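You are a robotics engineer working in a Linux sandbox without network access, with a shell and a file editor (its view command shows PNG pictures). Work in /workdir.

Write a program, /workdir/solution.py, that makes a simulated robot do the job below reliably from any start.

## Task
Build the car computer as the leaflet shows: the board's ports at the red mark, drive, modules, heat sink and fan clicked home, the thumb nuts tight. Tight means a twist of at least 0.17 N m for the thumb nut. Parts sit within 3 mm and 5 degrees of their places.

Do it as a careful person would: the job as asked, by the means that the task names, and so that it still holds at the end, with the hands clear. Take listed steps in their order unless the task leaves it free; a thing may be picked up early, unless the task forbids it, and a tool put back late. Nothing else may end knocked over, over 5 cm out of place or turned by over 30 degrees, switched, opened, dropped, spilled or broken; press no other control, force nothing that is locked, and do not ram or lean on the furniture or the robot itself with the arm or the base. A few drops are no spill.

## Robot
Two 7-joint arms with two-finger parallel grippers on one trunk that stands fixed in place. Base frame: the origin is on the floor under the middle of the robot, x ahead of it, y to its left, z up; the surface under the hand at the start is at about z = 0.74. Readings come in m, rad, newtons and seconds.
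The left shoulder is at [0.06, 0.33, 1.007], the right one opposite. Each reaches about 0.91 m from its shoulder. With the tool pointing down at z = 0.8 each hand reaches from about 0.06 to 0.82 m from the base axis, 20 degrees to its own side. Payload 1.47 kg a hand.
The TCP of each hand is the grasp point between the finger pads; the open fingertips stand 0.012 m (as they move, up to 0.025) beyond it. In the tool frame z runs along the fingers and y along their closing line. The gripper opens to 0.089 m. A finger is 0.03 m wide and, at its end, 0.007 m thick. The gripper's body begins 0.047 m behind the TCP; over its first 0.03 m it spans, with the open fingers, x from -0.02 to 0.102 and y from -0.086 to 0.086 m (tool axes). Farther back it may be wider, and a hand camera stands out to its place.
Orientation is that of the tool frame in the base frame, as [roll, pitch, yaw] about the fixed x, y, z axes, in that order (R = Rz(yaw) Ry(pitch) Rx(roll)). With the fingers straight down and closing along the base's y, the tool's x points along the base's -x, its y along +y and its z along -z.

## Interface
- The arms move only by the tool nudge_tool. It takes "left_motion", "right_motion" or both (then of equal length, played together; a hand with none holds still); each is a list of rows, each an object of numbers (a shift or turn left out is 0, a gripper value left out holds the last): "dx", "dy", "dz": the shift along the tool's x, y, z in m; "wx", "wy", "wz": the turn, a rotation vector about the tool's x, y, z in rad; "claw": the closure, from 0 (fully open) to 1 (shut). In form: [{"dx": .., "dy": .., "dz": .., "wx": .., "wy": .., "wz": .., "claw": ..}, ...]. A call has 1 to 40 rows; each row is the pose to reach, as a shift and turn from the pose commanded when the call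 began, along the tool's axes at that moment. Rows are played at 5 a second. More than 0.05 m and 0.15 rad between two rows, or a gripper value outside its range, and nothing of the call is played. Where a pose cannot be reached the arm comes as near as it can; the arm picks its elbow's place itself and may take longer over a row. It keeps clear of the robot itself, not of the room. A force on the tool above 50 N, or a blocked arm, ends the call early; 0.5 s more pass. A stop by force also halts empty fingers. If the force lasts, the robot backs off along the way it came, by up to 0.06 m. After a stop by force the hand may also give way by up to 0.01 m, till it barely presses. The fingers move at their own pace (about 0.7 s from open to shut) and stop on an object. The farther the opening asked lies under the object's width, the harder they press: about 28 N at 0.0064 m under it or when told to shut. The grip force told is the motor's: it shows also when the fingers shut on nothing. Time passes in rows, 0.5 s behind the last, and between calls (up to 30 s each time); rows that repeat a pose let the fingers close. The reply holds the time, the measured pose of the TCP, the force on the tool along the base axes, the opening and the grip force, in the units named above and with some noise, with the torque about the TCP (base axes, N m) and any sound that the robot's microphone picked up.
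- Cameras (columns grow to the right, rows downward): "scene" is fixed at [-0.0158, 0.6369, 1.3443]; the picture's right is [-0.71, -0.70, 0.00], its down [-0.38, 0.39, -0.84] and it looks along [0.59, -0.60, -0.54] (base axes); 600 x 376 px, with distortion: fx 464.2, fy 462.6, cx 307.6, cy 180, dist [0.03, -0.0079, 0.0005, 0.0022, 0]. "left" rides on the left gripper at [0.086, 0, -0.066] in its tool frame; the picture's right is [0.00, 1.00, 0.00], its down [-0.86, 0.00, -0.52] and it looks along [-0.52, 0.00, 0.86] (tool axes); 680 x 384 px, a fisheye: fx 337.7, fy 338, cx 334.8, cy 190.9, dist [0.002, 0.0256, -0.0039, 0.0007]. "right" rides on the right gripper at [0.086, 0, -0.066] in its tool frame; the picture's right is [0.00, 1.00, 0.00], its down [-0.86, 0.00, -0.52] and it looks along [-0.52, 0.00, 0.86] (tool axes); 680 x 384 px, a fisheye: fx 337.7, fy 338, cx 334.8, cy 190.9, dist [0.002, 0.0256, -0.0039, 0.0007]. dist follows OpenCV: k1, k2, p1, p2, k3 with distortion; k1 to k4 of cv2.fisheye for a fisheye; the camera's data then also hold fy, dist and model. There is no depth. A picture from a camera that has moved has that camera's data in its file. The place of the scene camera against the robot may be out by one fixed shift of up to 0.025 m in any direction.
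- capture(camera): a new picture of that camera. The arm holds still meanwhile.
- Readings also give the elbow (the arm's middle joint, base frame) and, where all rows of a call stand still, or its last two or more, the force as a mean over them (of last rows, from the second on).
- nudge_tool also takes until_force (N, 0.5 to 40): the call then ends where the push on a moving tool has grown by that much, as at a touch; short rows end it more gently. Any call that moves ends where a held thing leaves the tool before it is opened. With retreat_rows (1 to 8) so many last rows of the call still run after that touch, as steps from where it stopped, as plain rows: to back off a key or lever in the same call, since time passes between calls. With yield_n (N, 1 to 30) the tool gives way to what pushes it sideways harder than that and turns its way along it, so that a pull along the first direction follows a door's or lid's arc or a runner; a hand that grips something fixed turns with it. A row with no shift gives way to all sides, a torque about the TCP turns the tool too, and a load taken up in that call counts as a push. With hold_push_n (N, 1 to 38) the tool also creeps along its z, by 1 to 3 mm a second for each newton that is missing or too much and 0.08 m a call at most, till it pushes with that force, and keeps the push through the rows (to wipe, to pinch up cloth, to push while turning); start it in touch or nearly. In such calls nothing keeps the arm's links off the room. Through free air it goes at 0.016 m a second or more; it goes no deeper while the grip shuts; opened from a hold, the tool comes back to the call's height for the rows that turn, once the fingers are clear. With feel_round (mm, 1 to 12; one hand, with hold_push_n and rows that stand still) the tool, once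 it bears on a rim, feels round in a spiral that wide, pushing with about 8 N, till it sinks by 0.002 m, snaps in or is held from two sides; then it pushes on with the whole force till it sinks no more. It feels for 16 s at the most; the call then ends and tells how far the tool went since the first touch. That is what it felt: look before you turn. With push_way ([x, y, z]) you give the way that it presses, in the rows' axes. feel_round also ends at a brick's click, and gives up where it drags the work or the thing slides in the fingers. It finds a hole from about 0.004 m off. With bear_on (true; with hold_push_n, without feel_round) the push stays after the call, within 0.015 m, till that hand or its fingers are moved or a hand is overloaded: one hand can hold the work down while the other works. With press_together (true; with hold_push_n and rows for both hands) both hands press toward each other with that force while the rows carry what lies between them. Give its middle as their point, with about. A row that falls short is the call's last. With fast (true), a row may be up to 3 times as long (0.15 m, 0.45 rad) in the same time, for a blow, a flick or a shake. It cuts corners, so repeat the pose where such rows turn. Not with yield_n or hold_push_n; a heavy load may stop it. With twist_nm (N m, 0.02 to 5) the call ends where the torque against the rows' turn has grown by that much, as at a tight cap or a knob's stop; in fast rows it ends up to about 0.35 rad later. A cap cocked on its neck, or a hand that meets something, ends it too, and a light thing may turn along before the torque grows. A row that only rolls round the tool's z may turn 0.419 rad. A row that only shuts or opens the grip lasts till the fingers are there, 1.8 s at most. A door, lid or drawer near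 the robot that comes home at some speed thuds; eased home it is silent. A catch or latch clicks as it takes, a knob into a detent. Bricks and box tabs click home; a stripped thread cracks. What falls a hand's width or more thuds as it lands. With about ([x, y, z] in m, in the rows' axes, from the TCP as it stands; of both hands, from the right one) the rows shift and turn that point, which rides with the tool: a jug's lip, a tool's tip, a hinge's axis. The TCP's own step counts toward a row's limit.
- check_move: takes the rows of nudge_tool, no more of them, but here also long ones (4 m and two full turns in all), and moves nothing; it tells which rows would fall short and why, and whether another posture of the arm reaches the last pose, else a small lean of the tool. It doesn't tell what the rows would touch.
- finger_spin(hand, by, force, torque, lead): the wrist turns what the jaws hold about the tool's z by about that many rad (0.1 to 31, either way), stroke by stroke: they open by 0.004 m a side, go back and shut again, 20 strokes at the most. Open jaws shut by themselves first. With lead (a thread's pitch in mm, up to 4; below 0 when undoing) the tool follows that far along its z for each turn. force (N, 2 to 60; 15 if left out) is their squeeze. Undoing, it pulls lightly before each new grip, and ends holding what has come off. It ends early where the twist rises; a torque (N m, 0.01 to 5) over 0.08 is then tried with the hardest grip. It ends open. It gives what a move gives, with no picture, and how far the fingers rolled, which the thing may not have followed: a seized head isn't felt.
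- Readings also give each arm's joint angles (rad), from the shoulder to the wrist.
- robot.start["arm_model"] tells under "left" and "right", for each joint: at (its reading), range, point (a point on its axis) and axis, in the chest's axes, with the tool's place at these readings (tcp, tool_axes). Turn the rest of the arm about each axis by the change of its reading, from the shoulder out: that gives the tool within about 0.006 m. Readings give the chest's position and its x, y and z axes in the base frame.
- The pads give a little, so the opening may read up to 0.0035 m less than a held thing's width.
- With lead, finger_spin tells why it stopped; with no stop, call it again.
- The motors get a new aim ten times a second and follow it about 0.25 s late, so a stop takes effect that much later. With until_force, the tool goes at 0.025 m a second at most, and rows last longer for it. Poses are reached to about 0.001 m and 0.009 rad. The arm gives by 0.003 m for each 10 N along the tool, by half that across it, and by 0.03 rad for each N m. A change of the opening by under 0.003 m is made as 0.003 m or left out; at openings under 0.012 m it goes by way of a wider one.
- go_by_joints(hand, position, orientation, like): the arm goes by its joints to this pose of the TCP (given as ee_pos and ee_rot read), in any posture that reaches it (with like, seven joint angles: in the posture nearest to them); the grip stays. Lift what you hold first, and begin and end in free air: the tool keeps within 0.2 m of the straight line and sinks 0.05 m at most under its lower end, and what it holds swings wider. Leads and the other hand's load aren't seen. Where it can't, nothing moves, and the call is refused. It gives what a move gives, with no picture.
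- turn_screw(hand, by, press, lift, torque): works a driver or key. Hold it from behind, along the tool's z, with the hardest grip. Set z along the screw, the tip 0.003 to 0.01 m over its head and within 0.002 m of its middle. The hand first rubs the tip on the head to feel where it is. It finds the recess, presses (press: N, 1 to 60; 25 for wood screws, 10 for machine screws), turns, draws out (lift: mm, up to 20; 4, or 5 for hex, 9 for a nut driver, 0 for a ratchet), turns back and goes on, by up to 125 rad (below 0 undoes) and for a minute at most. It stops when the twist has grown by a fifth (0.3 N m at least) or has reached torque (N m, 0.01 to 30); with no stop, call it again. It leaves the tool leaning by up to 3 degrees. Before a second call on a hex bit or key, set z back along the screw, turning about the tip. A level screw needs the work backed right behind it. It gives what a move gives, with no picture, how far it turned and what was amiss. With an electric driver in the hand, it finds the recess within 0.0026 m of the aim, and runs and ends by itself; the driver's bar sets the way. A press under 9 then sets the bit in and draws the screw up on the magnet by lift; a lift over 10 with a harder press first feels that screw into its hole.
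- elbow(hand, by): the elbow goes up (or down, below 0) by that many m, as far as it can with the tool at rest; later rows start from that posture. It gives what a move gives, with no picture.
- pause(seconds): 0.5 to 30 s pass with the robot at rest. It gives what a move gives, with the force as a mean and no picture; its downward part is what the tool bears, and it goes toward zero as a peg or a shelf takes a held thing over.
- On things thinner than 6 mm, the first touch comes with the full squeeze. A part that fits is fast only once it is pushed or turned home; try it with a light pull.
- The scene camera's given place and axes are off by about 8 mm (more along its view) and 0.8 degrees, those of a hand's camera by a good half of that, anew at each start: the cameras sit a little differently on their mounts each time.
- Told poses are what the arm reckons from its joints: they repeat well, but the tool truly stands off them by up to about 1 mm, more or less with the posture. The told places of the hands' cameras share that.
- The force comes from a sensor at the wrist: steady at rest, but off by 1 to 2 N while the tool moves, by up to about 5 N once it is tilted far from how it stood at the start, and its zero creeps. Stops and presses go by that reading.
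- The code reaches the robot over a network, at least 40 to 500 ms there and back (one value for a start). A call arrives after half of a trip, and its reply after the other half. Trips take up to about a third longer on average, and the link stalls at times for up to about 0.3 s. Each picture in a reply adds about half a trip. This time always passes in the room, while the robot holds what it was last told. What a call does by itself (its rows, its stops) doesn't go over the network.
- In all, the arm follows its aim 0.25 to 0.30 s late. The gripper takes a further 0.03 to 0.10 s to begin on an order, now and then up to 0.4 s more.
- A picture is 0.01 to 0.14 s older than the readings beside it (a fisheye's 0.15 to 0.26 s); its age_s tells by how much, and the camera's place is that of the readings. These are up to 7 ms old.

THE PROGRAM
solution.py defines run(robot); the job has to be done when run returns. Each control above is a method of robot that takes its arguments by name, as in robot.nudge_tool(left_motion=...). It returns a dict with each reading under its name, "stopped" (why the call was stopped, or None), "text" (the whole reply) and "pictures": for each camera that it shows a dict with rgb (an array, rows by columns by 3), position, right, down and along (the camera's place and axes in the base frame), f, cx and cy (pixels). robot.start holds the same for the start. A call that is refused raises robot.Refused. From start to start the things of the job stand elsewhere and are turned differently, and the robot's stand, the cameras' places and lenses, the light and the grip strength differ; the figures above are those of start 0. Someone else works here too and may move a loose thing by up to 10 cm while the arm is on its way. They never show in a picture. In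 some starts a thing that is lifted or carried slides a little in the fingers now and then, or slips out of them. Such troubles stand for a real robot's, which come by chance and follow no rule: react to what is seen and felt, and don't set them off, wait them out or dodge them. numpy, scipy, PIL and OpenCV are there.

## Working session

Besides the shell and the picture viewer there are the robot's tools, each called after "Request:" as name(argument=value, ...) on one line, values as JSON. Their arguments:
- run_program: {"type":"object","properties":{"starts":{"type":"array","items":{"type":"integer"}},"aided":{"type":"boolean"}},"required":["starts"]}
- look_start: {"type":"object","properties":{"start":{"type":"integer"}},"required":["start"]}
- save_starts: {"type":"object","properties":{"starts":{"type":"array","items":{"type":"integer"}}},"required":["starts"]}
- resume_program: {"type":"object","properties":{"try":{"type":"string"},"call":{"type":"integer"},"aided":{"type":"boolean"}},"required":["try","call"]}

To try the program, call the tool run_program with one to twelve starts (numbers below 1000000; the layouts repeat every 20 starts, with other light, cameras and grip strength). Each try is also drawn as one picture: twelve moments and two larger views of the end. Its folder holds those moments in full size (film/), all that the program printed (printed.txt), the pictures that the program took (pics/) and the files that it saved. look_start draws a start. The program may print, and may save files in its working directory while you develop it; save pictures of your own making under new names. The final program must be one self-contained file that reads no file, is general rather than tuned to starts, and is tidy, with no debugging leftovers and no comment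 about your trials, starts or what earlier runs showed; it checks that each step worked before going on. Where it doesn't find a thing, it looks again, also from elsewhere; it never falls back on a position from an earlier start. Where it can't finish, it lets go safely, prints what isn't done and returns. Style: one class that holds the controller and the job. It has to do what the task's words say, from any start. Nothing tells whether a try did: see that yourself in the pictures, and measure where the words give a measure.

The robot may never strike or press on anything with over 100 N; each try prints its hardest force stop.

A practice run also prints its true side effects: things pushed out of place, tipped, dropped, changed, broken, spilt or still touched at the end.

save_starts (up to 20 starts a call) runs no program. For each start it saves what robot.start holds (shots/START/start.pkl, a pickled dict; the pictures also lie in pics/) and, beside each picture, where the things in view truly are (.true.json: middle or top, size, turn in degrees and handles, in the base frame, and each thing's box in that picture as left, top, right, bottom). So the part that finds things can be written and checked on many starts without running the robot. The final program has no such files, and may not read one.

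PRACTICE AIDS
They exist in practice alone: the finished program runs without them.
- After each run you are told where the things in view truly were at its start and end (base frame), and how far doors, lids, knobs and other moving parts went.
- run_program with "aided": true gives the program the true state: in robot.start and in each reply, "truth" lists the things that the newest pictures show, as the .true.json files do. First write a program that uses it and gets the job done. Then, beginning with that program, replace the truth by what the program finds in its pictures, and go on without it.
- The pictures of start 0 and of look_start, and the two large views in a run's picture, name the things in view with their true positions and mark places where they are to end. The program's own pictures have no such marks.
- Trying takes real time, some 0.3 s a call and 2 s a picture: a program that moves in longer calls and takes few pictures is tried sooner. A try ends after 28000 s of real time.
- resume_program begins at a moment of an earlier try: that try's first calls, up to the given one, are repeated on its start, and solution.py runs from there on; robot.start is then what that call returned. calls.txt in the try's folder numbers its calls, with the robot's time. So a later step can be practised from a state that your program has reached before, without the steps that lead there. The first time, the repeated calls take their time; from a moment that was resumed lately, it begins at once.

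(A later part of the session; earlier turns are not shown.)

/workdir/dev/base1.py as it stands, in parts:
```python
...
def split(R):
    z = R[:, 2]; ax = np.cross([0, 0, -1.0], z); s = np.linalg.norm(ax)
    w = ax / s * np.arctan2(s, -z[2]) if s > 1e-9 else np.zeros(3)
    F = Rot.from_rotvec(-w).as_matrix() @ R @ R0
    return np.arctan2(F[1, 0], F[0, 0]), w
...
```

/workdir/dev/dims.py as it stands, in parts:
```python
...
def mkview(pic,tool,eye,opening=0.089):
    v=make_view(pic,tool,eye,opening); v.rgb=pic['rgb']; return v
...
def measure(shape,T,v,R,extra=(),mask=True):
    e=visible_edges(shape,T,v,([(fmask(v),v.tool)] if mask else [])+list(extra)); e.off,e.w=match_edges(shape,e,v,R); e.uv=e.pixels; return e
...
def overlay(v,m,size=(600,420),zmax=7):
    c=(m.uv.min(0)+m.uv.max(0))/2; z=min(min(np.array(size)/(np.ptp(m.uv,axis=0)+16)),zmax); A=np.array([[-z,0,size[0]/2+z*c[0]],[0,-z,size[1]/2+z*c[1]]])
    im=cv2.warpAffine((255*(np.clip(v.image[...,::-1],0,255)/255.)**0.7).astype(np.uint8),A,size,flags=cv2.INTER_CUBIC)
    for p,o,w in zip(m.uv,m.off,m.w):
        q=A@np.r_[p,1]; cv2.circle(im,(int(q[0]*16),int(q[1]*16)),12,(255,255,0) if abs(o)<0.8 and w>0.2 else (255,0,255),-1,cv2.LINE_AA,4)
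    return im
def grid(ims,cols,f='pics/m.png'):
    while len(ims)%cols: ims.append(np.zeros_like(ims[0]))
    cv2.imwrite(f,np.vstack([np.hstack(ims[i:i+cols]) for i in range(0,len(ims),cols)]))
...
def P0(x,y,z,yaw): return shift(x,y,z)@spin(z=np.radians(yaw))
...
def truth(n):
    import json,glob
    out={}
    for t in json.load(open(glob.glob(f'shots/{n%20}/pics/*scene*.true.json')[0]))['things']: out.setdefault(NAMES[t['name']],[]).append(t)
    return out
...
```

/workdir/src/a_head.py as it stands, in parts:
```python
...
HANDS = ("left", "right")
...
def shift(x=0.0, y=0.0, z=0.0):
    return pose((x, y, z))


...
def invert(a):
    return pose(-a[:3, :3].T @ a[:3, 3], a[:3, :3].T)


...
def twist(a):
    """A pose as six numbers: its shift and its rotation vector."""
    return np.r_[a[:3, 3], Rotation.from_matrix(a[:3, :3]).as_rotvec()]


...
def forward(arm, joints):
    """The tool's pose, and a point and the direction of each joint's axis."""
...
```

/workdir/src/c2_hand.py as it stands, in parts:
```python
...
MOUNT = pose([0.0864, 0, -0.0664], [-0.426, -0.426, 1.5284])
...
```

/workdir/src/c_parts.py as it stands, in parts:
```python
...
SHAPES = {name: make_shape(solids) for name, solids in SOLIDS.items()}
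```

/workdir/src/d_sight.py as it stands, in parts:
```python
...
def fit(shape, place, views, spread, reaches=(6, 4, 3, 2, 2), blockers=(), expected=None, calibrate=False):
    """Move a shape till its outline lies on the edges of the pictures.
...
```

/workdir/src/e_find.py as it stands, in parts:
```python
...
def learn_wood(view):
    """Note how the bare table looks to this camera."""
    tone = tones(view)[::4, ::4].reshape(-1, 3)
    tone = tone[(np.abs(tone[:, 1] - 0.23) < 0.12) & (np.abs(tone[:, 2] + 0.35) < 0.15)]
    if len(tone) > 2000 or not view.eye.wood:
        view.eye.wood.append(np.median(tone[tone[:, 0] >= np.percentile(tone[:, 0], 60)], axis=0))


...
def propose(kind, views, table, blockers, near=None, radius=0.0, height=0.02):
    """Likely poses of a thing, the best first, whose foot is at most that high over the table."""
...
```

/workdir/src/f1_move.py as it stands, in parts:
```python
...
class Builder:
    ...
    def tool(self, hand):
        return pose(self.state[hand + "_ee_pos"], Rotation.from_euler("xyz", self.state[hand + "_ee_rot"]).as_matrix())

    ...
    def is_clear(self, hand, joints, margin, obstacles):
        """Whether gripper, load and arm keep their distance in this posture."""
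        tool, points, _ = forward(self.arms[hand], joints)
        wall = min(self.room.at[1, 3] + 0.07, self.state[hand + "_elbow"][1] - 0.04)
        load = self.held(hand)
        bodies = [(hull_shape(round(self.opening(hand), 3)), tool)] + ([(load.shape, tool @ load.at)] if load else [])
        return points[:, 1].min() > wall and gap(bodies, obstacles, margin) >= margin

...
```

Request:
run_program(starts=[20,21,22,23,24,26,27,28,29,30,32,34])

```text
start 20: the program ran to its end; ended at 57 s after 44 calls; force stops 0; side effects: none; picture: runs/010_start20/film.png
truly, at the start (base frame, m): computer chassis middle [0.633, 0.064, 0.784], turned 172.0 degrees; main board middle [0.662, 0.382, 0.766], turned 155.0 degrees; clear cover middle [0.658, -0.142, 0.768], turned 108.0 degrees; red spacer middle [0.53, -0.097, 0.769], turned -90.0 degrees; red spacer middle [0.535, -0.171, 0.769], turned -103.0 degrees; red spacer middle [0.53, -0.201, 0.769], turned -90.0 degrees; red spacer middle [0.399, -0.31, 0.761], turned -142.0 degrees; disk drive middle [0.525, 0.433, 0.753], turned 118.0 degrees; heat sink middle [0.494, 0.34, 0.757], turned -92.0 degrees; cooling fan middle [0.49, 0.26, 0.754], turned -92.0 degrees; memory module middle [0.641, 0.269, 0.763], turned -92.0 degrees; power module middle [0.564, 0.267, 0.764], turned -92.0 degrees; thumb nut middle [0.472, -0.097, 0.755], turned -90.0 degrees; thumb nut middle [0.472, -0.149, 0.755], turned -90.0 degrees; thumb nut middle [0.45, -0.211, 0.755], turned -146.0 degrees; thumb nut middle [0.517, -0.309, 0.747], turned -94.0 degrees
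truly, at the end (base frame, m): computer chassis middle [0.633, 0.064, 0.784], turned 172.0 degrees; main board middle [0.662, 0.382, 0.766], turned 155.0 degrees; clear cover middle [0.658, -0.142, 0.768], turned 108.0 degrees; red spacer middle [0.53, -0.097, 0.769], turned -90.0 degrees; red spacer middle [0.535, -0.171, 0.769], turned -103.0 degrees; red spacer middle [0.53, -0.201, 0.769], turned -90.0 degrees; red spacer middle [0.399, -0.31, 0.761], turned -142.0 degrees; disk drive middle [0.525, 0.433, 0.753], turned 118.0 degrees; heat sink middle [0.494, 0.34, 0.757], turned -92.0 degrees; cooling fan middle [0.49, 0.26, 0.754], turned -92.0 degrees; memory module middle [0.641, 0.269, 0.763], turned -92.0 degrees; power module middle [0.564, 0.267, 0.764], turned -92.0 degrees; thumb nut middle [0.472, -0.097, 0.755], turned -90.0 degrees; thumb nut middle [0.472, -0.149, 0.755], turned -90.0 degrees; thumb nut middle [0.45, -0.211, 0.755], turned -146.0 degrees; thumb nut middle [0.517, -0.309, 0.747], turned -94.0 degrees

start 21: the program ran to its end; ended at 64 s after 44 calls; force stops 0; side effects: none; picture: runs/010_start21/film.png
truly, at the start (base frame, m): computer chassis middle [0.562, 0.027, 0.784], turned 175.0 degrees; main board middle [0.696, 0.349, 0.766], turned 112.0 degrees; clear cover middle [0.635, -0.225, 0.768], turned -90.0 degrees; red spacer middle [0.527, -0.118, 0.769], turned 170.0 degrees; red spacer middle [0.537, -0.207, 0.769], turned 77.0 degrees; red spacer middle [0.53, -0.251, 0.769], turned -90.0 degrees; red spacer middle [0.411, -0.261, 0.746], turned -89.0 degrees; disk drive middle [0.513, 0.398, 0.753], turned -98.0 degrees; heat sink middle [0.515, 0.283, 0.757], turned 57.0 degrees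; cooling fan middle [0.49, 0.222, 0.754], turned -98.0 degrees; memory module middle [0.641, 0.217, 0.763], turned -98.0 degrees; power module middle [0.564, 0.222, 0.764], turned -98.0 degrees; thumb nut middle [0.452, -0.107, 0.751], turned 133.0 degrees; thumb nut middle [0.483, -0.212, 0.755], turned 88.0 degrees; thumb nut middle [0.393, -0.303, 0.747], turned 156.0 degrees; thumb nut middle [0.531, -0.327, 0.755], turned -3.0 degrees
truly, at the end (base frame, m): computer chassis middle [0.562, 0.027, 0.784], turned 175.0 degrees; main board middle [0.696, 0.349, 0.766], turned 112.0 degrees; clear cover middle [0.635, -0.225, 0.768], turned -90.0 degrees; red spacer middle [0.527, -0.118, 0.769], turned 170.0 degrees; red spacer middle [0.537, -0.207, 0.769], turned 77.0 degrees; red spacer middle [0.53, -0.251, 0.769], turned -90.0 degrees; red spacer middle [0.411, -0.261, 0.746], turned -89.0 degrees; disk drive middle [0.513, 0.398, 0.753], turned -98.0 degrees; heat sink middle [0.515, 0.283, 0.757], turned 57.0 degrees; cooling fan middle [0.49, 0.222, 0.754], turned -98.0 degrees; memory module middle [0.641, 0.217, 0.763], turned -98.0 degrees; power module middle [0.564, 0.222, 0.764], turned -98.0 degrees; thumb nut middle [0.452, -0.107, 0.751], turned 133.0 degrees; thumb nut middle [0.483, -0.212, 0.755], turned 88.0 degrees; thumb nut middle [0.393, -0.303, 0.747], turned 156.0 degrees; thumb nut middle [0.531, -0.327, 0.755], turned -3.0 degrees

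start 22: the program ran to its end; ended at 53 s after 44 calls; force stops 0; side effects: none; picture: runs/010_start22/film.png
truly, at the start (base frame, m): computer chassis middle [0.451, 0.075, 0.784], turned 99.0 degrees; main board middle [0.61, 0.385, 0.762], turned 109.0 degrees; clear cover middle [0.536, -0.114, 0.765], turned -170.0 degrees; red spacer middle [0.43, -0.097, 0.769], turned -90.0 degrees; red spacer middle [0.43, -0.149, 0.769], turned -90.0 degrees; red spacer middle [0.43, -0.201, 0.769], turned -90.0 degrees; red spacer middle [0.509, -0.231, 0.769], turned -52.0 degrees; disk drive middle [0.43, 0.453, 0.753], turned -112.0 degrees; heat sink middle [0.455, 0.321, 0.757], turned -104.0 degrees; cooling fan middle [0.414, 0.244, 0.754], turned -87.0 degrees; memory module middle [0.563, 0.266, 0.763], turned -87.0 degrees; power module middle [0.487, 0.257, 0.764], turned -87.0 degrees; thumb nut middle [0.372, -0.097, 0.755], turned -90.0 degrees; thumb nut middle [0.346, -0.144, 0.755], turned 17.0 degrees; thumb nut middle [0.372, -0.201, 0.755], turned -90.0 degrees; thumb nut middle [0.299, -0.211, 0.747], turned -32.0 degrees
truly, at the end (base frame, m): computer chassis middle [0.451, 0.075, 0.784], turned 99.0 degrees; main board middle [0.61, 0.385, 0.762], turned 109.0 degrees; clear cover middle [0.536, -0.114, 0.765], turned -170.0 degrees; red spacer middle [0.43, -0.097, 0.769], turned -90.0 degrees; red spacer middle [0.43, -0.149, 0.769], turned -90.0 degrees; red spacer middle [0.43, -0.201, 0.769], turned -90.0 degrees; red spacer middle [0.509, -0.231, 0.769], turned -52.0 degrees; disk drive middle [0.43, 0.453, 0.753], turned -112.0 degrees; heat sink middle [0.455, 0.321, 0.757], turned -104.0 degrees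; cooling fan middle [0.414, 0.244, 0.754], turned -87.0 degrees; memory module middle [0.563, 0.266, 0.763], turned -87.0 degrees; power module middle [0.487, 0.257, 0.764], turned -87.0 degrees; thumb nut middle [0.372, -0.097, 0.755], turned -90.0 degrees; thumb nut middle [0.346, -0.144, 0.755], turned 17.0 degrees; thumb nut middle [0.372, -0.201, 0.755], turned -90.0 degrees; thumb nut middle [0.299, -0.211, 0.747], turned -32.0 degrees

start 23: the program ran to its end; ended at 63 s after 44 calls; force stops 0; side effects: none; picture: runs/010_start23/film.png
truly, at the start (base frame, m): computer chassis middle [0.65, 0.045, 0.784], turned 9.0 degrees; main board middle [0.732, 0.382, 0.766], turned -83.0 degrees; clear cover middle [0.709, -0.133, 0.767], turned -3.0 degrees; red spacer middle [0.581, -0.104, 0.769], turned -90.0 degrees; red spacer middle [0.581, -0.156, 0.769], turned -90.0 degrees; red spacer middle [0.57, -0.196, 0.769], turned 146.0 degrees; red spacer middle [0.473, -0.187, 0.761], turned -100.0 degrees; disk drive middle [0.555, 0.457, 0.753], turned 149.0 degrees; heat sink middle [0.555, 0.328, 0.757], turned -84.0 degrees; cooling fan middle [0.563, 0.249, 0.754], turned -84.0 degrees; memory module middle [0.71, 0.278, 0.763], turned -84.0 degrees; power module middle [0.608, 0.31, 0.753], turned -108.0 degrees; thumb nut middle [0.521, -0.09, 0.755], turned 25.0 degrees; thumb nut middle [0.523, -0.156, 0.755], turned -90.0 degrees; thumb nut middle [0.541, -0.26, 0.755], turned -104.0 degrees; thumb nut middle [0.448, -0.298, 0.747], turned 115.0 degrees
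truly, at the end (base frame, m): computer chassis middle [0.65, 0.045, 0.784], turned 9.0 degrees; main board middle [0.732, 0.382, 0.766], turned -83.0 degrees; clear cover middle [0.709, -0.133, 0.767], turned -3.0 degrees; red spacer middle [0.581, -0.104, 0.769], turned -90.0 degrees; red spacer middle [0.581, -0.156, 0.769], turned -90.0 degrees; red spacer middle [0.57, -0.196, 0.769], turned 146.0 degrees; red spacer middle [0.473, -0.187, 0.761], turned -100.0 degrees; disk drive middle [0.555, 0.457, 0.753], turned 149.0 degrees; heat sink middle [0.555, 0.328, 0.757], turned -84.0 degrees; cooling fan middle [0.563, 0.249, 0.754], turned -84.0 degrees; memory module middle [0.71, 0.278, 0.763], turned -84.0 degrees; power module middle [0.608, 0.31, 0.753], turned -108.0 degrees; thumb nut middle [0.521, -0.09, 0.755], turned 25.0 degrees; thumb nut middle [0.523, -0.156, 0.755], turned -90.0 degrees; thumb nut middle [0.541, -0.26, 0.755], turned -104.0 degrees; thumb nut middle [0.448, -0.298, 0.747], turned 115.0 degrees

start 24: the program ran to its end; ended at 61 s after 44 calls; force stops 0; side effects: none; picture: runs/010_start24/film.png
truly, at the start (base frame, m): computer chassis middle [0.586, 0.026, 0.784], turned -89.0 degrees; main board middle [0.711, 0.372, 0.767], turned -176.0 degrees; clear cover middle [0.724, -0.16, 0.765], turned 91.0 degrees; red spacer middle [0.631, -0.137, 0.769], turned -175.0 degrees; red spacer middle [0.577, -0.093, 0.746], turned -174.0 degrees; red spacer middle [0.579, -0.209, 0.769], turned 105.0 degrees; red spacer middle [0.556, -0.363, 0.761], turned 54.0 degrees; disk drive middle [0.551, 0.399, 0.753], turned -49.0 degrees; heat sink middle [0.572, 0.291, 0.757], turned 5.0 degrees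; cooling fan middle [0.545, 0.195, 0.754], turned -90.0 degrees; memory module middle [0.695, 0.21, 0.763], turned -90.0 degrees; power module middle [0.638, 0.215, 0.764], turned -89.0 degrees; thumb nut middle [0.526, -0.128, 0.755], turned 138.0 degrees; thumb nut middle [0.522, -0.199, 0.755], turned -90.0 degrees; thumb nut middle [0.456, -0.27, 0.747], turned 154.0 degrees; thumb nut middle [0.614, -0.349, 0.747], turned -125.0 degrees
truly, at the end (base frame, m): computer chassis middle [0.586, 0.026, 0.784], turned -89.0 degrees; main board middle [0.711, 0.372, 0.767], turned -176.0 degrees; clear cover middle [0.724, -0.16, 0.765], turned 91.0 degrees; red spacer middle [0.631, -0.137, 0.769], turned -175.0 degrees; red spacer middle [0.577, -0.093, 0.746], turned -174.0 degrees; red spacer middle [0.579, -0.209, 0.769], turned 105.0 degrees; red spacer middle [0.556, -0.363, 0.761], turned 54.0 degrees; disk drive middle [0.551, 0.399, 0.753], turned -49.0 degrees; heat sink middle [0.572, 0.291, 0.757], turned 5.0 degrees; cooling fan middle [0.545, 0.195, 0.754], turned -90.0 degrees; memory module middle [0.695, 0.21, 0.763], turned -90.0 degrees; power module middle [0.638, 0.215, 0.764], turned -89.0 degrees; thumb nut middle [0.526, -0.128, 0.755], turned 138.0 degrees; thumb nut middle [0.522, -0.199, 0.755], turned -90.0 degrees; thumb nut middle [0.456, -0.27, 0.747], turned 154.0 degrees; thumb nut middle [0.614, -0.349, 0.747], turned -125.0 degrees

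start 26: the program ran to its end; ended at 57 s after 44 calls; force stops 0; side effects: none; picture: runs/010_start26/film.png
truly, at the start (base frame, m): computer chassis middle [0.697, 0.066, 0.784], turned 112.0 degrees; main board middle [0.738, 0.422, 0.766], turned -72.0 degrees; clear cover middle [0.735, -0.175, 0.768], turned -90.0 degrees; red spacer middle [0.637, -0.168, 0.769], turned -24.0 degrees; red spacer middle [0.672, -0.083, 0.769], turned -62.0 degrees; red spacer middle [0.609, -0.086, 0.769], turned -96.0 degrees; red spacer middle [0.498, -0.19, 0.761], turned -39.0 degrees; disk drive middle [0.614, 0.436, 0.753], turned -83.0 degrees; heat sink middle [0.601, 0.34, 0.757], turned -89.0 degrees; cooling fan middle [0.603, 0.26, 0.754], turned -89.0 degrees; memory module middle [0.752, 0.278, 0.763], turned -89.0 degrees; power module middle [0.675, 0.272, 0.764], turned -89.0 degrees; thumb nut middle [0.556, -0.066, 0.755], turned 92.0 degrees; thumb nut middle [0.556, -0.15, 0.755], turned -107.0 degrees; thumb nut middle [0.497, -0.287, 0.747], turned 174.0 degrees; thumb nut middle [0.573, -0.293, 0.751], turned 12.0 degrees
truly, at the end (base frame, m): computer chassis middle [0.697, 0.066, 0.784], turned 112.0 degrees; main board middle [0.738, 0.422, 0.766], turned -72.0 degrees; clear cover middle [0.735, -0.175, 0.768], turned -90.0 degrees; red spacer middle [0.637, -0.168, 0.769], turned -24.0 degrees; red spacer middle [0.672, -0.083, 0.769], turned -62.0 degrees; red spacer middle [0.609, -0.086, 0.769], turned -96.0 degrees; red spacer middle [0.498, -0.19, 0.761], turned -39.0 degrees; disk drive middle [0.614, 0.436, 0.753], turned -83.0 degrees; heat sink middle [0.601, 0.34, 0.757], turned -89.0 degrees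; cooling fan middle [0.603, 0.26, 0.754], turned -89.0 degrees; memory module middle [0.752, 0.278, 0.763], turned -89.0 degrees; power module middle [0.675, 0.272, 0.764], turned -89.0 degrees; thumb nut middle [0.556, -0.066, 0.755], turned 92.0 degrees; thumb nut middle [0.556, -0.15, 0.755], turned -107.0 degrees; thumb nut middle [0.497, -0.287, 0.747], turned 174.0 degrees; thumb nut middle [0.573, -0.293, 0.751], turned 12.0 degrees

start 27: the program ran to its end; ended at 68 s after 44 calls; force stops 0; side effects: none; picture: runs/010_start27/film.png
truly, at the start (base frame, m): computer chassis middle [0.498, 0.073, 0.784], turned -8.0 degrees; main board middle [0.657, 0.419, 0.763], turned 130.0 degrees; clear cover middle [0.586, -0.164, 0.768], turned -84.0 degrees; red spacer middle [0.518, -0.039, 0.746], turned -171.0 degrees; red spacer middle [0.501, -0.178, 0.769], turned 89.0 degrees; red spacer middle [0.463, -0.042, 0.746], turned -173.0 degrees; red spacer middle [0.601, -0.295, 0.746], turned -173.0 degrees; disk drive middle [0.458, 0.421, 0.753], turned -90.0 degrees; heat sink middle [0.459, 0.323, 0.757], turned -90.0 degrees; cooling fan middle [0.459, 0.243, 0.754], turned -90.0 degrees; memory module middle [0.609, 0.259, 0.763], turned -90.0 degrees; power module middle [0.532, 0.254, 0.764], turned -90.0 degrees; thumb nut middle [0.415, -0.105, 0.755], turned -84.0 degrees; thumb nut middle [0.421, -0.157, 0.755], turned -84.0 degrees; thumb nut middle [0.427, -0.208, 0.755], turned -84.0 degrees; thumb nut middle [0.352, -0.235, 0.747], turned 93.0 degrees
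truly, at the end (base frame, m): computer chassis middle [0.498, 0.073, 0.784], turned -8.0 degrees; main board middle [0.657, 0.419, 0.763], turned 130.0 degrees; clear cover middle [0.586, -0.164, 0.768], turned -84.0 degrees; red spacer middle [0.518, -0.039, 0.746], turned -171.0 degrees; red spacer middle [0.501, -0.178, 0.769], turned 89.0 degrees; red spacer middle [0.463, -0.042, 0.746], turned -173.0 degrees; red spacer middle [0.601, -0.295, 0.746], turned -173.0 degrees; disk drive middle [0.458, 0.421, 0.753], turned -90.0 degrees; heat sink middle [0.459, 0.323, 0.757], turned -90.0 degrees; cooling fan middle [0.459, 0.243, 0.754], turned -90.0 degrees; memory module middle [0.609, 0.259, 0.763], turned -90.0 degrees; power module middle [0.532, 0.254, 0.764], turned -90.0 degrees; thumb nut middle [0.415, -0.105, 0.755], turned -84.0 degrees; thumb nut middle [0.421, -0.157, 0.755], turned -84.0 degrees; thumb nut middle [0.427, -0.208, 0.755], turned -84.0 degrees; thumb nut middle [0.352, -0.235, 0.747], turned 93.0 degrees

start 28: the program ran to its end; ended at 62 s after 44 calls; force stops 0; side effects: none; picture: runs/010_start28/film.png
truly, at the start (base frame, m): computer chassis middle [0.642, 0.078, 0.784], turned -96.0 degrees; main board middle [0.643, 0.44, 0.766], turned -179.0 degrees; clear cover middle [0.635, -0.175, 0.768], turned -90.0 degrees; red spacer middle [0.53, -0.097, 0.769], turned -90.0 degrees; red spacer middle [0.571, -0.075, 0.769], turned -85.0 degrees; red spacer middle [0.491, -0.029, 0.761], turned -90.0 degrees; red spacer middle [0.615, -0.308, 0.761], turned 112.0 degrees; disk drive middle [0.486, 0.419, 0.753], turned -87.0 degrees; heat sink middle [0.491, 0.321, 0.757], turned -87.0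 degrees; cooling fan middle [0.495, 0.242, 0.754], turned -87.0 degrees; memory module middle [0.644, 0.264, 0.763], turned -87.0 degrees; power module middle [0.567, 0.255, 0.764], turned -87.0 degrees; thumb nut middle [0.48, -0.071, 0.755], turned 127.0 degrees; thumb nut middle [0.477, -0.166, 0.755], turned -104.0 degrees; thumb nut middle [0.418, -0.197, 0.747], turned -82.0 degrees; thumb nut middle [0.385, -0.302, 0.747], turned -125.0 degrees
truly, at the end (base frame, m): computer chassis middle [0.642, 0.078, 0.784], turned -96.0 degrees; main board middle [0.643, 0.44, 0.766], turned -179.0 degrees; clear cover middle [0.635, -0.175, 0.768], turned -90.0 degrees; red spacer middle [0.53, -0.097, 0.769], turned -90.0 degrees; red spacer middle [0.571, -0.075, 0.769], turned -85.0 degrees; red spacer middle [0.491, -0.029, 0.761], turned -90.0 degrees; red spacer middle [0.615, -0.308, 0.761], turned 112.0 degrees; disk drive middle [0.486, 0.419, 0.753], turned -87.0 degrees; heat sink middle [0.491, 0.321, 0.757], turned -87.0 degrees; cooling fan middle [0.495, 0.242, 0.754], turned -87.0 degrees; memory module middle [0.644, 0.264, 0.763], turned -87.0 degrees; power module middle [0.567, 0.255, 0.764], turned -87.0 degrees; thumb nut middle [0.48, -0.071, 0.755], turned 127.0 degrees; thumb nut middle [0.477, -0.166, 0.755], turned -104.0 degrees; thumb nut middle [0.418, -0.197, 0.747], turned -82.0 degrees; thumb nut middle [0.385, -0.302, 0.747], turned -125.0 degrees

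start 29: the program ran to its end; ended at 3 s after 1 calls; force stops 0; side effects: none; picture: runs/010_start29/film.png
truly, at the start (base frame, m): computer chassis middle [0.634, -0.033, 0.784], turned -84.0 degrees; main board middle [0.74, 0.276, 0.766], turned -76.0 degrees; clear cover middle [0.697, -0.243, 0.768], turned -121.0 degrees; red spacer middle [0.586, -0.176, 0.769], turned -126.0 degrees; red spacer middle [0.577, -0.229, 0.769], turned 132.0 degrees; red spacer middle [0.584, -0.3, 0.769], turned -92.0 degrees; red spacer middle [0.579, -0.413, 0.746], turned 178.0 degrees; disk drive middle [0.561, 0.332, 0.753], turned -93.0 degrees; heat sink middle [0.556, 0.234, 0.757], turned -93.0 degrees; cooling fan middle [0.552, 0.154, 0.754], turned -93.0 degrees; memory module middle [0.702, 0.161, 0.763], turned -93.0 degrees; power module middle [0.625, 0.16, 0.764], turned -93.0 degrees; thumb nut middle [0.51, -0.175, 0.755], turned -173.0 degrees; thumb nut middle [0.505, -0.278, 0.755], turned -2.0 degrees; thumb nut middle [0.437, -0.289, 0.747], turned -49.0 degrees; thumb nut middle [0.457, -0.359, 0.747], turned -149.0 degrees
truly, at the end (base frame, m): computer chassis middle [0.634, -0.033, 0.784], turned -84.0 degrees; main board middle [0.74, 0.276, 0.766], turned -76.0 degrees; clear cover middle [0.697, -0.243, 0.768], turned -121.0 degrees; red spacer middle [0.586, -0.176, 0.769], turned -126.0 degrees; red spacer middle [0.577, -0.229, 0.769], turned 132.0 degrees; red spacer middle [0.584, -0.3, 0.769], turned -92.0 degrees; red spacer middle [0.579, -0.413, 0.746], turned 178.0 degrees; disk drive middle [0.561, 0.332, 0.753], turned -93.0 degrees; heat sink middle [0.556, 0.234, 0.757], turned -93.0 degrees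; cooling fan middle [0.552, 0.154, 0.754], turned -93.0 degrees; memory module middle [0.702, 0.161, 0.763], turned -93.0 degrees; power module middle [0.625, 0.16, 0.764], turned -93.0 degrees; thumb nut middle [0.51, -0.175, 0.755], turned -173.0 degrees; thumb nut middle [0.505, -0.278, 0.755], turned -2.0 degrees; thumb nut middle [0.437, -0.289, 0.747], turned -49.0 degrees; thumb nut middle [0.457, -0.359, 0.747], turned -149.0 degrees
ERR RuntimeError('there is no free way for the arm')

start 30: the program ran to its end; ended at 53 s after 44 calls; force stops 0; side effects: none; picture: runs/010_start30/film.png
truly, at the start (base frame, m): computer chassis middle [0.482, 0.092, 0.784], turned -169.0 degrees; main board middle [0.622, 0.419, 0.768], turned -114.0 degrees; clear cover middle [0.607, -0.098, 0.764], turned -6.0 degrees; red spacer middle [0.464, -0.042, 0.746], turned 3.0 degrees; red spacer middle [0.479, -0.125, 0.769], turned -42.0 degrees; red spacer middle [0.483, -0.199, 0.769], turned -88.0 degrees; red spacer middle [0.463, -0.277, 0.769], turned 58.0 degrees; disk drive middle [0.475, 0.423, 0.753], turned -40.0 degrees; heat sink middle [0.45, 0.34, 0.757], turned -90.0 degrees; cooling fan middle [0.473, 0.262, 0.754], turned -144.0 degrees; memory module middle [0.6, 0.275, 0.763], turned -90.0 degrees; power module middle [0.523, 0.27, 0.764], turned -90.0 degrees; thumb nut middle [0.38, -0.077, 0.751], turned -115.0 degrees; thumb nut middle [0.423, -0.149, 0.755], turned -88.0 degrees; thumb nut middle [0.385, -0.208, 0.75], turned -14.0 degrees; thumb nut middle [0.345, -0.266, 0.747], turned -97.0 degrees
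truly, at the end (base frame, m): computer chassis middle [0.482, 0.092, 0.784], turned -169.0 degrees; main board middle [0.622, 0.419, 0.768], turned -114.0 degrees; clear cover middle [0.607, -0.098, 0.764], turned -6.0 degrees; red spacer middle [0.464, -0.042, 0.746], turned 3.0 degrees; red spacer middle [0.479, -0.125, 0.769], turned -42.0 degrees; red spacer middle [0.483, -0.199, 0.769], turned -88.0 degrees; red spacer middle [0.463, -0.277, 0.769], turned 58.0 degrees; disk drive middle [0.475, 0.423, 0.753], turned -40.0 degrees; heat sink middle [0.45, 0.34, 0.757], turned -90.0 degrees; cooling fan middle [0.473, 0.262, 0.754], turned -144.0 degrees; memory module middle [0.6, 0.275, 0.763], turned -90.0 degrees; power module middle [0.523, 0.27, 0.764], turned -90.0 degrees; thumb nut middle [0.38, -0.077, 0.751], turned -115.0 degrees; thumb nut middle [0.423, -0.149, 0.755], turned -88.0 degrees; thumb nut middle [0.385, -0.208, 0.75], turned -14.0 degrees; thumb nut middle [0.345, -0.266, 0.747], turned -97.0 degrees

start 32: the program ran to its end; ended at 64 s after 44 calls; force stops 0; side effects: none; picture: runs/010_start32/film.png
truly, at the start (base frame, m): computer chassis middle [0.43, 0.026, 0.784], turned -9.0 degrees; main board middle [0.551, 0.358, 0.766], turned -66.0 degrees; clear cover middle [0.566, -0.222, 0.768], turned -88.0 degrees; red spacer middle [0.47, -0.154, 0.769], turned -163.0 degrees; red spacer middle [0.443, -0.187, 0.769], turned -92.0 degrees; red spacer middle [0.441, -0.239, 0.769], turned -92.0 degrees; red spacer middle [0.548, -0.316, 0.769], turned -13.0 degrees; disk drive middle [0.395, 0.373, 0.753], turned -90.0 degrees; heat sink middle [0.395, 0.275, 0.757], turned -90.0 degrees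; cooling fan middle [0.395, 0.195, 0.754], turned -90.0 degrees; memory module middle [0.545, 0.21, 0.763], turned -90.0 degrees; power module middle [0.451, 0.225, 0.764], turned 92.0 degrees; thumb nut middle [0.387, -0.133, 0.755], turned -92.0 degrees; thumb nut middle [0.385, -0.185, 0.755], turned -92.0 degrees; thumb nut middle [0.366, -0.244, 0.755], turned -66.0 degrees; thumb nut middle [0.31, -0.329, 0.747], turned 68.0 degrees
truly, at the end (base frame, m): computer chassis middle [0.43, 0.026, 0.784], turned -9.0 degrees; main board middle [0.551, 0.358, 0.766], turned -66.0 degrees; clear cover middle [0.566, -0.222, 0.768], turned -88.0 degrees; red spacer middle [0.47, -0.154, 0.769], turned -163.0 degrees; red spacer middle [0.443, -0.187, 0.769], turned -92.0 degrees; red spacer middle [0.441, -0.239, 0.769], turned -92.0 degrees; red spacer middle [0.548, -0.316, 0.769], turned -13.0 degrees; disk drive middle [0.395, 0.373, 0.753], turned -90.0 degrees; heat sink middle [0.395, 0.275, 0.757], turned -90.0 degrees; cooling fan middle [0.395, 0.195, 0.754], turned -90.0 degrees; memory module middle [0.545, 0.21, 0.763], turned -90.0 degrees; power module middle [0.451, 0.225, 0.764], turned 92.0 degrees; thumb nut middle [0.387, -0.133, 0.755], turned -92.0 degrees; thumb nut middle [0.385, -0.185, 0.755], turned -92.0 degrees; thumb nut middle [0.366, -0.244, 0.755], turned -66.0 degrees; thumb nut middle [0.31, -0.329, 0.747], turned 68.0 degrees

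start 34: the program ran to its end; ended at 74 s after 44 calls; force stops 0; side effects: none; picture: runs/010_start34/film.png
truly, at the start (base frame, m): computer chassis middle [0.652, 0.019, 0.784], turned -95.0 degrees; main board middle [0.718, 0.372, 0.766], turned 144.0 degrees; clear cover middle [0.697, -0.188, 0.768], turned -10.0 degrees; red spacer middle [0.569, -0.088, 0.746], turned -16.0 degrees; red spacer middle [0.58, -0.199, 0.769], turned -90.0 degrees; red spacer middle [0.57, -0.232, 0.769], turned 29.0 degrees; red spacer middle [0.46, -0.314, 0.746], turned -77.0 degrees; disk drive middle [0.545, 0.373, 0.753], turned -90.0 degrees; heat sink middle [0.545, 0.275, 0.757], turned -90.0 degrees; cooling fan middle [0.545, 0.195, 0.754], turned -90.0 degrees; memory module middle [0.695, 0.21, 0.763], turned -90.0 degrees; power module middle [0.625, 0.255, 0.753], turned -18.0 degrees; thumb nut middle [0.481, -0.129, 0.75], turned 161.0 degrees; thumb nut middle [0.522, -0.199, 0.755], turned -90.0 degrees; thumb nut middle [0.546, -0.28, 0.755], turned -178.0 degrees; thumb nut middle [0.446, -0.275, 0.747], turned -97.0 degrees
truly, at the end (base frame, m): computer chassis middle [0.652, 0.019, 0.784], turned -95.0 degrees; main board middle [0.718, 0.372, 0.766], turned 144.0 degrees; clear cover middle [0.697, -0.188, 0.768], turned -10.0 degrees; red spacer middle [0.569, -0.088, 0.746], turned -16.0 degrees; red spacer middle [0.58, -0.199, 0.769], turned -90.0 degrees; red spacer middle [0.57, -0.232, 0.769], turned 29.0 degrees; red spacer middle [0.46, -0.314, 0.746], turned -77.0 degrees; disk drive middle [0.545, 0.373, 0.753], turned -90.0 degrees; heat sink middle [0.545, 0.275, 0.757], turned -90.0 degrees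; cooling fan middle [0.545, 0.195, 0.754], turned -90.0 degrees; memory module middle [0.695, 0.21, 0.763], turned -90.0 degrees; power module middle [0.625, 0.255, 0.753], turned -18.0 degrees; thumb nut middle [0.481, -0.129, 0.75], turned 161.0 degrees; thumb nut middle [0.522, -0.199, 0.755], turned -90.0 degrees; thumb nut middle [0.546, -0.28, 0.755], turned -178.0 degrees; thumb nut middle [0.446, -0.275, 0.747], turned -97.0 degrees
```

```bash
cd /workdir && python3 - <<'EOF'
s=open('src/f1_move.py').read()
s=s.replace('''        wall = min(self.room.at[1, 3] + 0.07, self.state[hand + "_elbow"][1] - 0.04)
''','''        now = forward(self.arms[hand], self.state[hand + "_joint angles"])[1]
        wall = min(self.room.at[1, 3] + 0.07, now[:, 1].min() - 0.01)
''')
open('src/f1_move.py','w').write(s)
EOF
cat >> dev/dims.py <<'EOF'
def loadrun(d):
    import glob,json
    L=pickle.load(open(d+'/log.pkl','rb')); L=L['views'] if isinstance(L,dict) else L
    F=sorted([f for f in glob.glob(d+'/pics/*.png') if not f.split('/')[-1].startswith('000') and 'scene' not in f],key=lambda f:int(f.split('/')[-1].split('_')[0]))
    eyes={h:SimpleNamespace(mount=MOUNT.copy(),wood=[]) for h in HANDS}; V=[]
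    for l,f in zip(L,F[-len(L):] if len(F)>len(L) else F):
        p=json.load(open(f[:-3]+'json')); p['rgb']=cv2.imread(f)[...,::-1]
        v=mkview(p,l['tool'],eyes[l['hand']],l['opening']); v.tag=l['tag']; v.hand=l['hand']; v.file=f; v.meta=l
        if 'mount' in l: v.eye.mount=l['mount']
        if l['tag'] in('chassis','survey'): learn_wood(v)
        V.append(v)
    return V,eyes
NEW=[20,21,22,23,24,26,27,28,30,32,34]
EOF
cat > dev/t5.py <<'EOF'
exec(open('dev/dims.py').read())
out={}
for n in NEW:
    V,eyes=loadrun(f'runs/010_start{n}'); c=truth(n)['chassis'][0]; T=P0(*c['centre'][:2],0.74,c['yaw'])
    for h in HANDS:
        Vs=[v for v in V if v.hand==h and v.tag=='chassis']; t=time.time()
        P=propose('chassis',Vs,0.74,[],near=T[:3,3],radius=0.06,height=0)
        r=fit(SHAPES['chassis'],P[0][0],Vs,[0.01,0.01,0.01,0.002,0.002,0.05],(20,14,10,6,4,3,2,2),calibrate=True)
        r2=fit(SHAPES['chassis'],r.pose,[v for v in V if v.hand==h],[0.01,0.01,0.01,0.002,0.002,0.05],(4,3,2,2),calibrate=False)
        e=twist(invert(T)@r.pose); print(n,h,'%.2f %.2f'%(P[0][1],P[1][1]),'m %.2f %.2f'%(r.match,r2.match),e[:3]*1e3,np.degrees(e[5]).round(1),'mount',twist(invert(MOUNT)@eyes[h].mount)*1e3,'%.1fs'%(time.time()-t))
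        out[n,h]=(eyes[h].mount,r.pose)
pickle.dump(out,open('dev/cal.pkl','wb'))
EOF
ls runs/010_start20/pics | head -8; python3 dev/t5.py
```

```text
000_left.json
000_left.png
000_right.json
000_right.png
000_scene.json
000_scene.png
005_right.json
005_right.png
20 left 0.62 0.47 m 0.88 0.86 [0.5  0.06 0.05] -0.3 mount [  3.13   4.48  -0.02  -6.08   3.22 -11.36] 2.8s
20 right 0.51 0.38 m 0.83 0.82 [ 0.43  0.95 -0.48] -0.4 mount [ 4.75  0.79  2.87  7.58  7.36 -4.77] 2.6s
21 left 0.70 0.50 m 0.88 0.87 [ 0.62  0.43 -0.32] -0.3 mount [  0.93   3.34 -11.59  -6.06  -1.09   3.64] 2.5s
21 right 0.61 0.45 m 0.90 0.89 [0.   0.38 0.01] -0.3 mount [ 0.95  2.79  6.57 -6.72  9.5  -0.73] 2.5s
22 left 0.52 0.37 m 0.83 0.80 [-0.49  0.7  -0.21] -0.3 mount [-4.47 -2.26 -4.3   2.4   4.94 -8.35] 2.6s
22 right 0.57 0.42 m 0.85 0.82 [0.1  0.29 0.65] -0.1 mount [-1.67 -1.19 -7.43 -4.96  9.   -2.64] 2.6s
23 left 0.63 0.45 m 0.89 0.87 [ 0.44  1.41 -0.59] -0.2 mount [ 0.65  1.2  -3.8   2.88 -3.34 -2.92] 2.7s
23 right 0.65 0.46 m 0.90 0.90 [0.29 0.35 0.18] -0.2 mount [-1.71  2.63 -1.32 -5.23 -5.63 -3.63] 2.7s
24 left 0.62 0.45 m 0.89 0.85 [-0.45 -0.56 -0.64] -0.3 mount [-3.56  3.95 -0.41  3.12  0.69 -8.87] 2.6s
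24 right 0.56 0.42 m 0.84 0.82 [ 0.04 -0.5  -0.54] -0.2 mount [-4.91 -0.33  0.24 -5.71  0.95 -6.65] 2.6s
26 left 0.70 0.50 m 0.88 0.87 [ 0.47  0.14 -0.22] 0.5 mount [-0.59  4.34  0.84 -5.68  3.04  2.27] 2.4s
26 right 0.59 0.43 m 0.86 0.82 [-0.1   0.01  0.12] 0.4 mount [-2.62  3.05  1.23 -2.77 -8.42 -0.07] 2.3s
27 left 0.68 0.49 m 0.83 0.82 [ 0.34  0.05 -0.15] -0.0 mount [  0.38   6.07  -1.94   4.65   2.98 -12.93] 2.6s
27 right 0.59 0.42 m 0.89 0.90 [-0.52  0.1  -0.14] 0.1 mount [ 0.43 -1.3   1.79 -7.17  9.98  0.64] 3.2s
28 left 0.66 0.49 m 0.90 0.87 [-0.12 -0.09  0.13] -0.2 mount [ 2.31  2.02 -3.56 -0.64 -0.75 -0.77] 2.9s
28 right 0.55 0.42 m 0.88 0.86 [0.42 0.03 0.17] -0.3 mount [-3.5   2.07  0.94  9.52 -1.02 -3.66] 2.8s
30 left 0.47 0.40 m 0.81 0.80 [-0.16  0.18  0.02] 0.2 mount [ 1.84 -5.07  0.23 -4.63  3.2   2.35] 2.8s
30 right 0.61 0.44 m 0.89 0.88 [-0.13 -0.27  0.56] 0.1 mount [-2.17  2.59  3.17  2.62 -2.06 -6.37] 3.0s
32 left 0.51 0.38 m 0.87 0.85 [ 0.54 -0.02  0.06] -0.0 mount [ 0.89 -3.26 -0.66 -1.15  7.47 -6.34] 2.7s
32 right 0.57 0.42 m 0.87 0.87 [2.38 1.41 2.11] 0.1 mount [-0.44 -0.36  5.78 -6.38  1.93 -6.74] 2.6s
34 left 0.49 0.40 m 0.88 0.86 [ 0.18  0.42 -0.  ] 0.1 mount [-5.17 -1.5  -3.91  1.1  -2.36 -5.35] 2.7s
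34 right 0.61 0.46 m 0.88 0.87 [ 0.03  0.19 -0.17] 0.0 mount [-1.73  0.22  3.96 -7.93  4.01  1.73] 2.7s
```

```bash
cd /workdir && cat > dev/t6.py <<'EOF'
exec(open('dev/dims.py').read())
n=32;h='right'
V,eyes=loadrun(f'runs/010_start{n}'); c=truth(n)['chassis'][0]; T=P0(*c['centre'][:2],0.74,c['yaw'])
Vs=[v for v in V if v.hand==h and v.tag=='chassis']
print([ (v.tool[:3,3]*1e3).round() for v in Vs])
P=propose('chassis',Vs,0.74,[],near=T[:3,3],radius=0.06,height=0)[0][0]; print(twist(invert(T)@P)*1e3)
for k in range(4):
    r=fit(SHAPES['chassis'],P,Vs,[0.01,0.01,0.01,0.002,0.002,0.05],(20,14,10,6,4,3,2,2) if k==0 else (4,3,2,2),calibrate=True,expected=P if k==0 else shift(z=0.74-P[2,3])@P); P=r.pose
    print(r.match,twist(invert(T)@r.pose)*1e3,twist(invert(MOUNT)@eyes[h].mount)*1e3,r.doubt*1e3)
grid([overlay(v,measure(SHAPES['chassis'],P,v,2)) for v in Vs],2)
EOF
python3 dev/t6.py
```

```text
[array([398.,  52., 873.]), array([433.,  41., 880.]), array([422.,  36., 879.]), array([432.,   2., 875.])]
[ 3.39  2.69 -6.4   0.    0.    9.67]
0.8737771031862195 [ 2.38  1.41  2.11  1.74 -4.51  1.96] [-0.44 -0.36  5.78 -6.38  1.93 -6.74] [0.17 0.17 0.16 0.76 0.73 1.29]
0.8750890901913372 [ 2.44  1.43  2.11  1.99 -5.2   2.  ] [-0.45 -0.36  5.77 -6.32  1.99 -6.77] [0.17 0.17 0.16 0.76 0.73 1.29]
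0.8741597945369795 [ 2.45  1.43  2.11  2.02 -5.3   2.05] [-0.45 -0.36  5.77 -6.3   2.   -6.8 ] [0.17 0.17 0.16 0.76 0.73 1.29]
0.8742241986660655 [ 2.45  1.43  2.11  2.03 -5.33  2.02] [-0.45 -0.35  5.77 -6.29  1.98 -6.78] [0.17 0.17 0.16 0.76 0.73 1.29]
```

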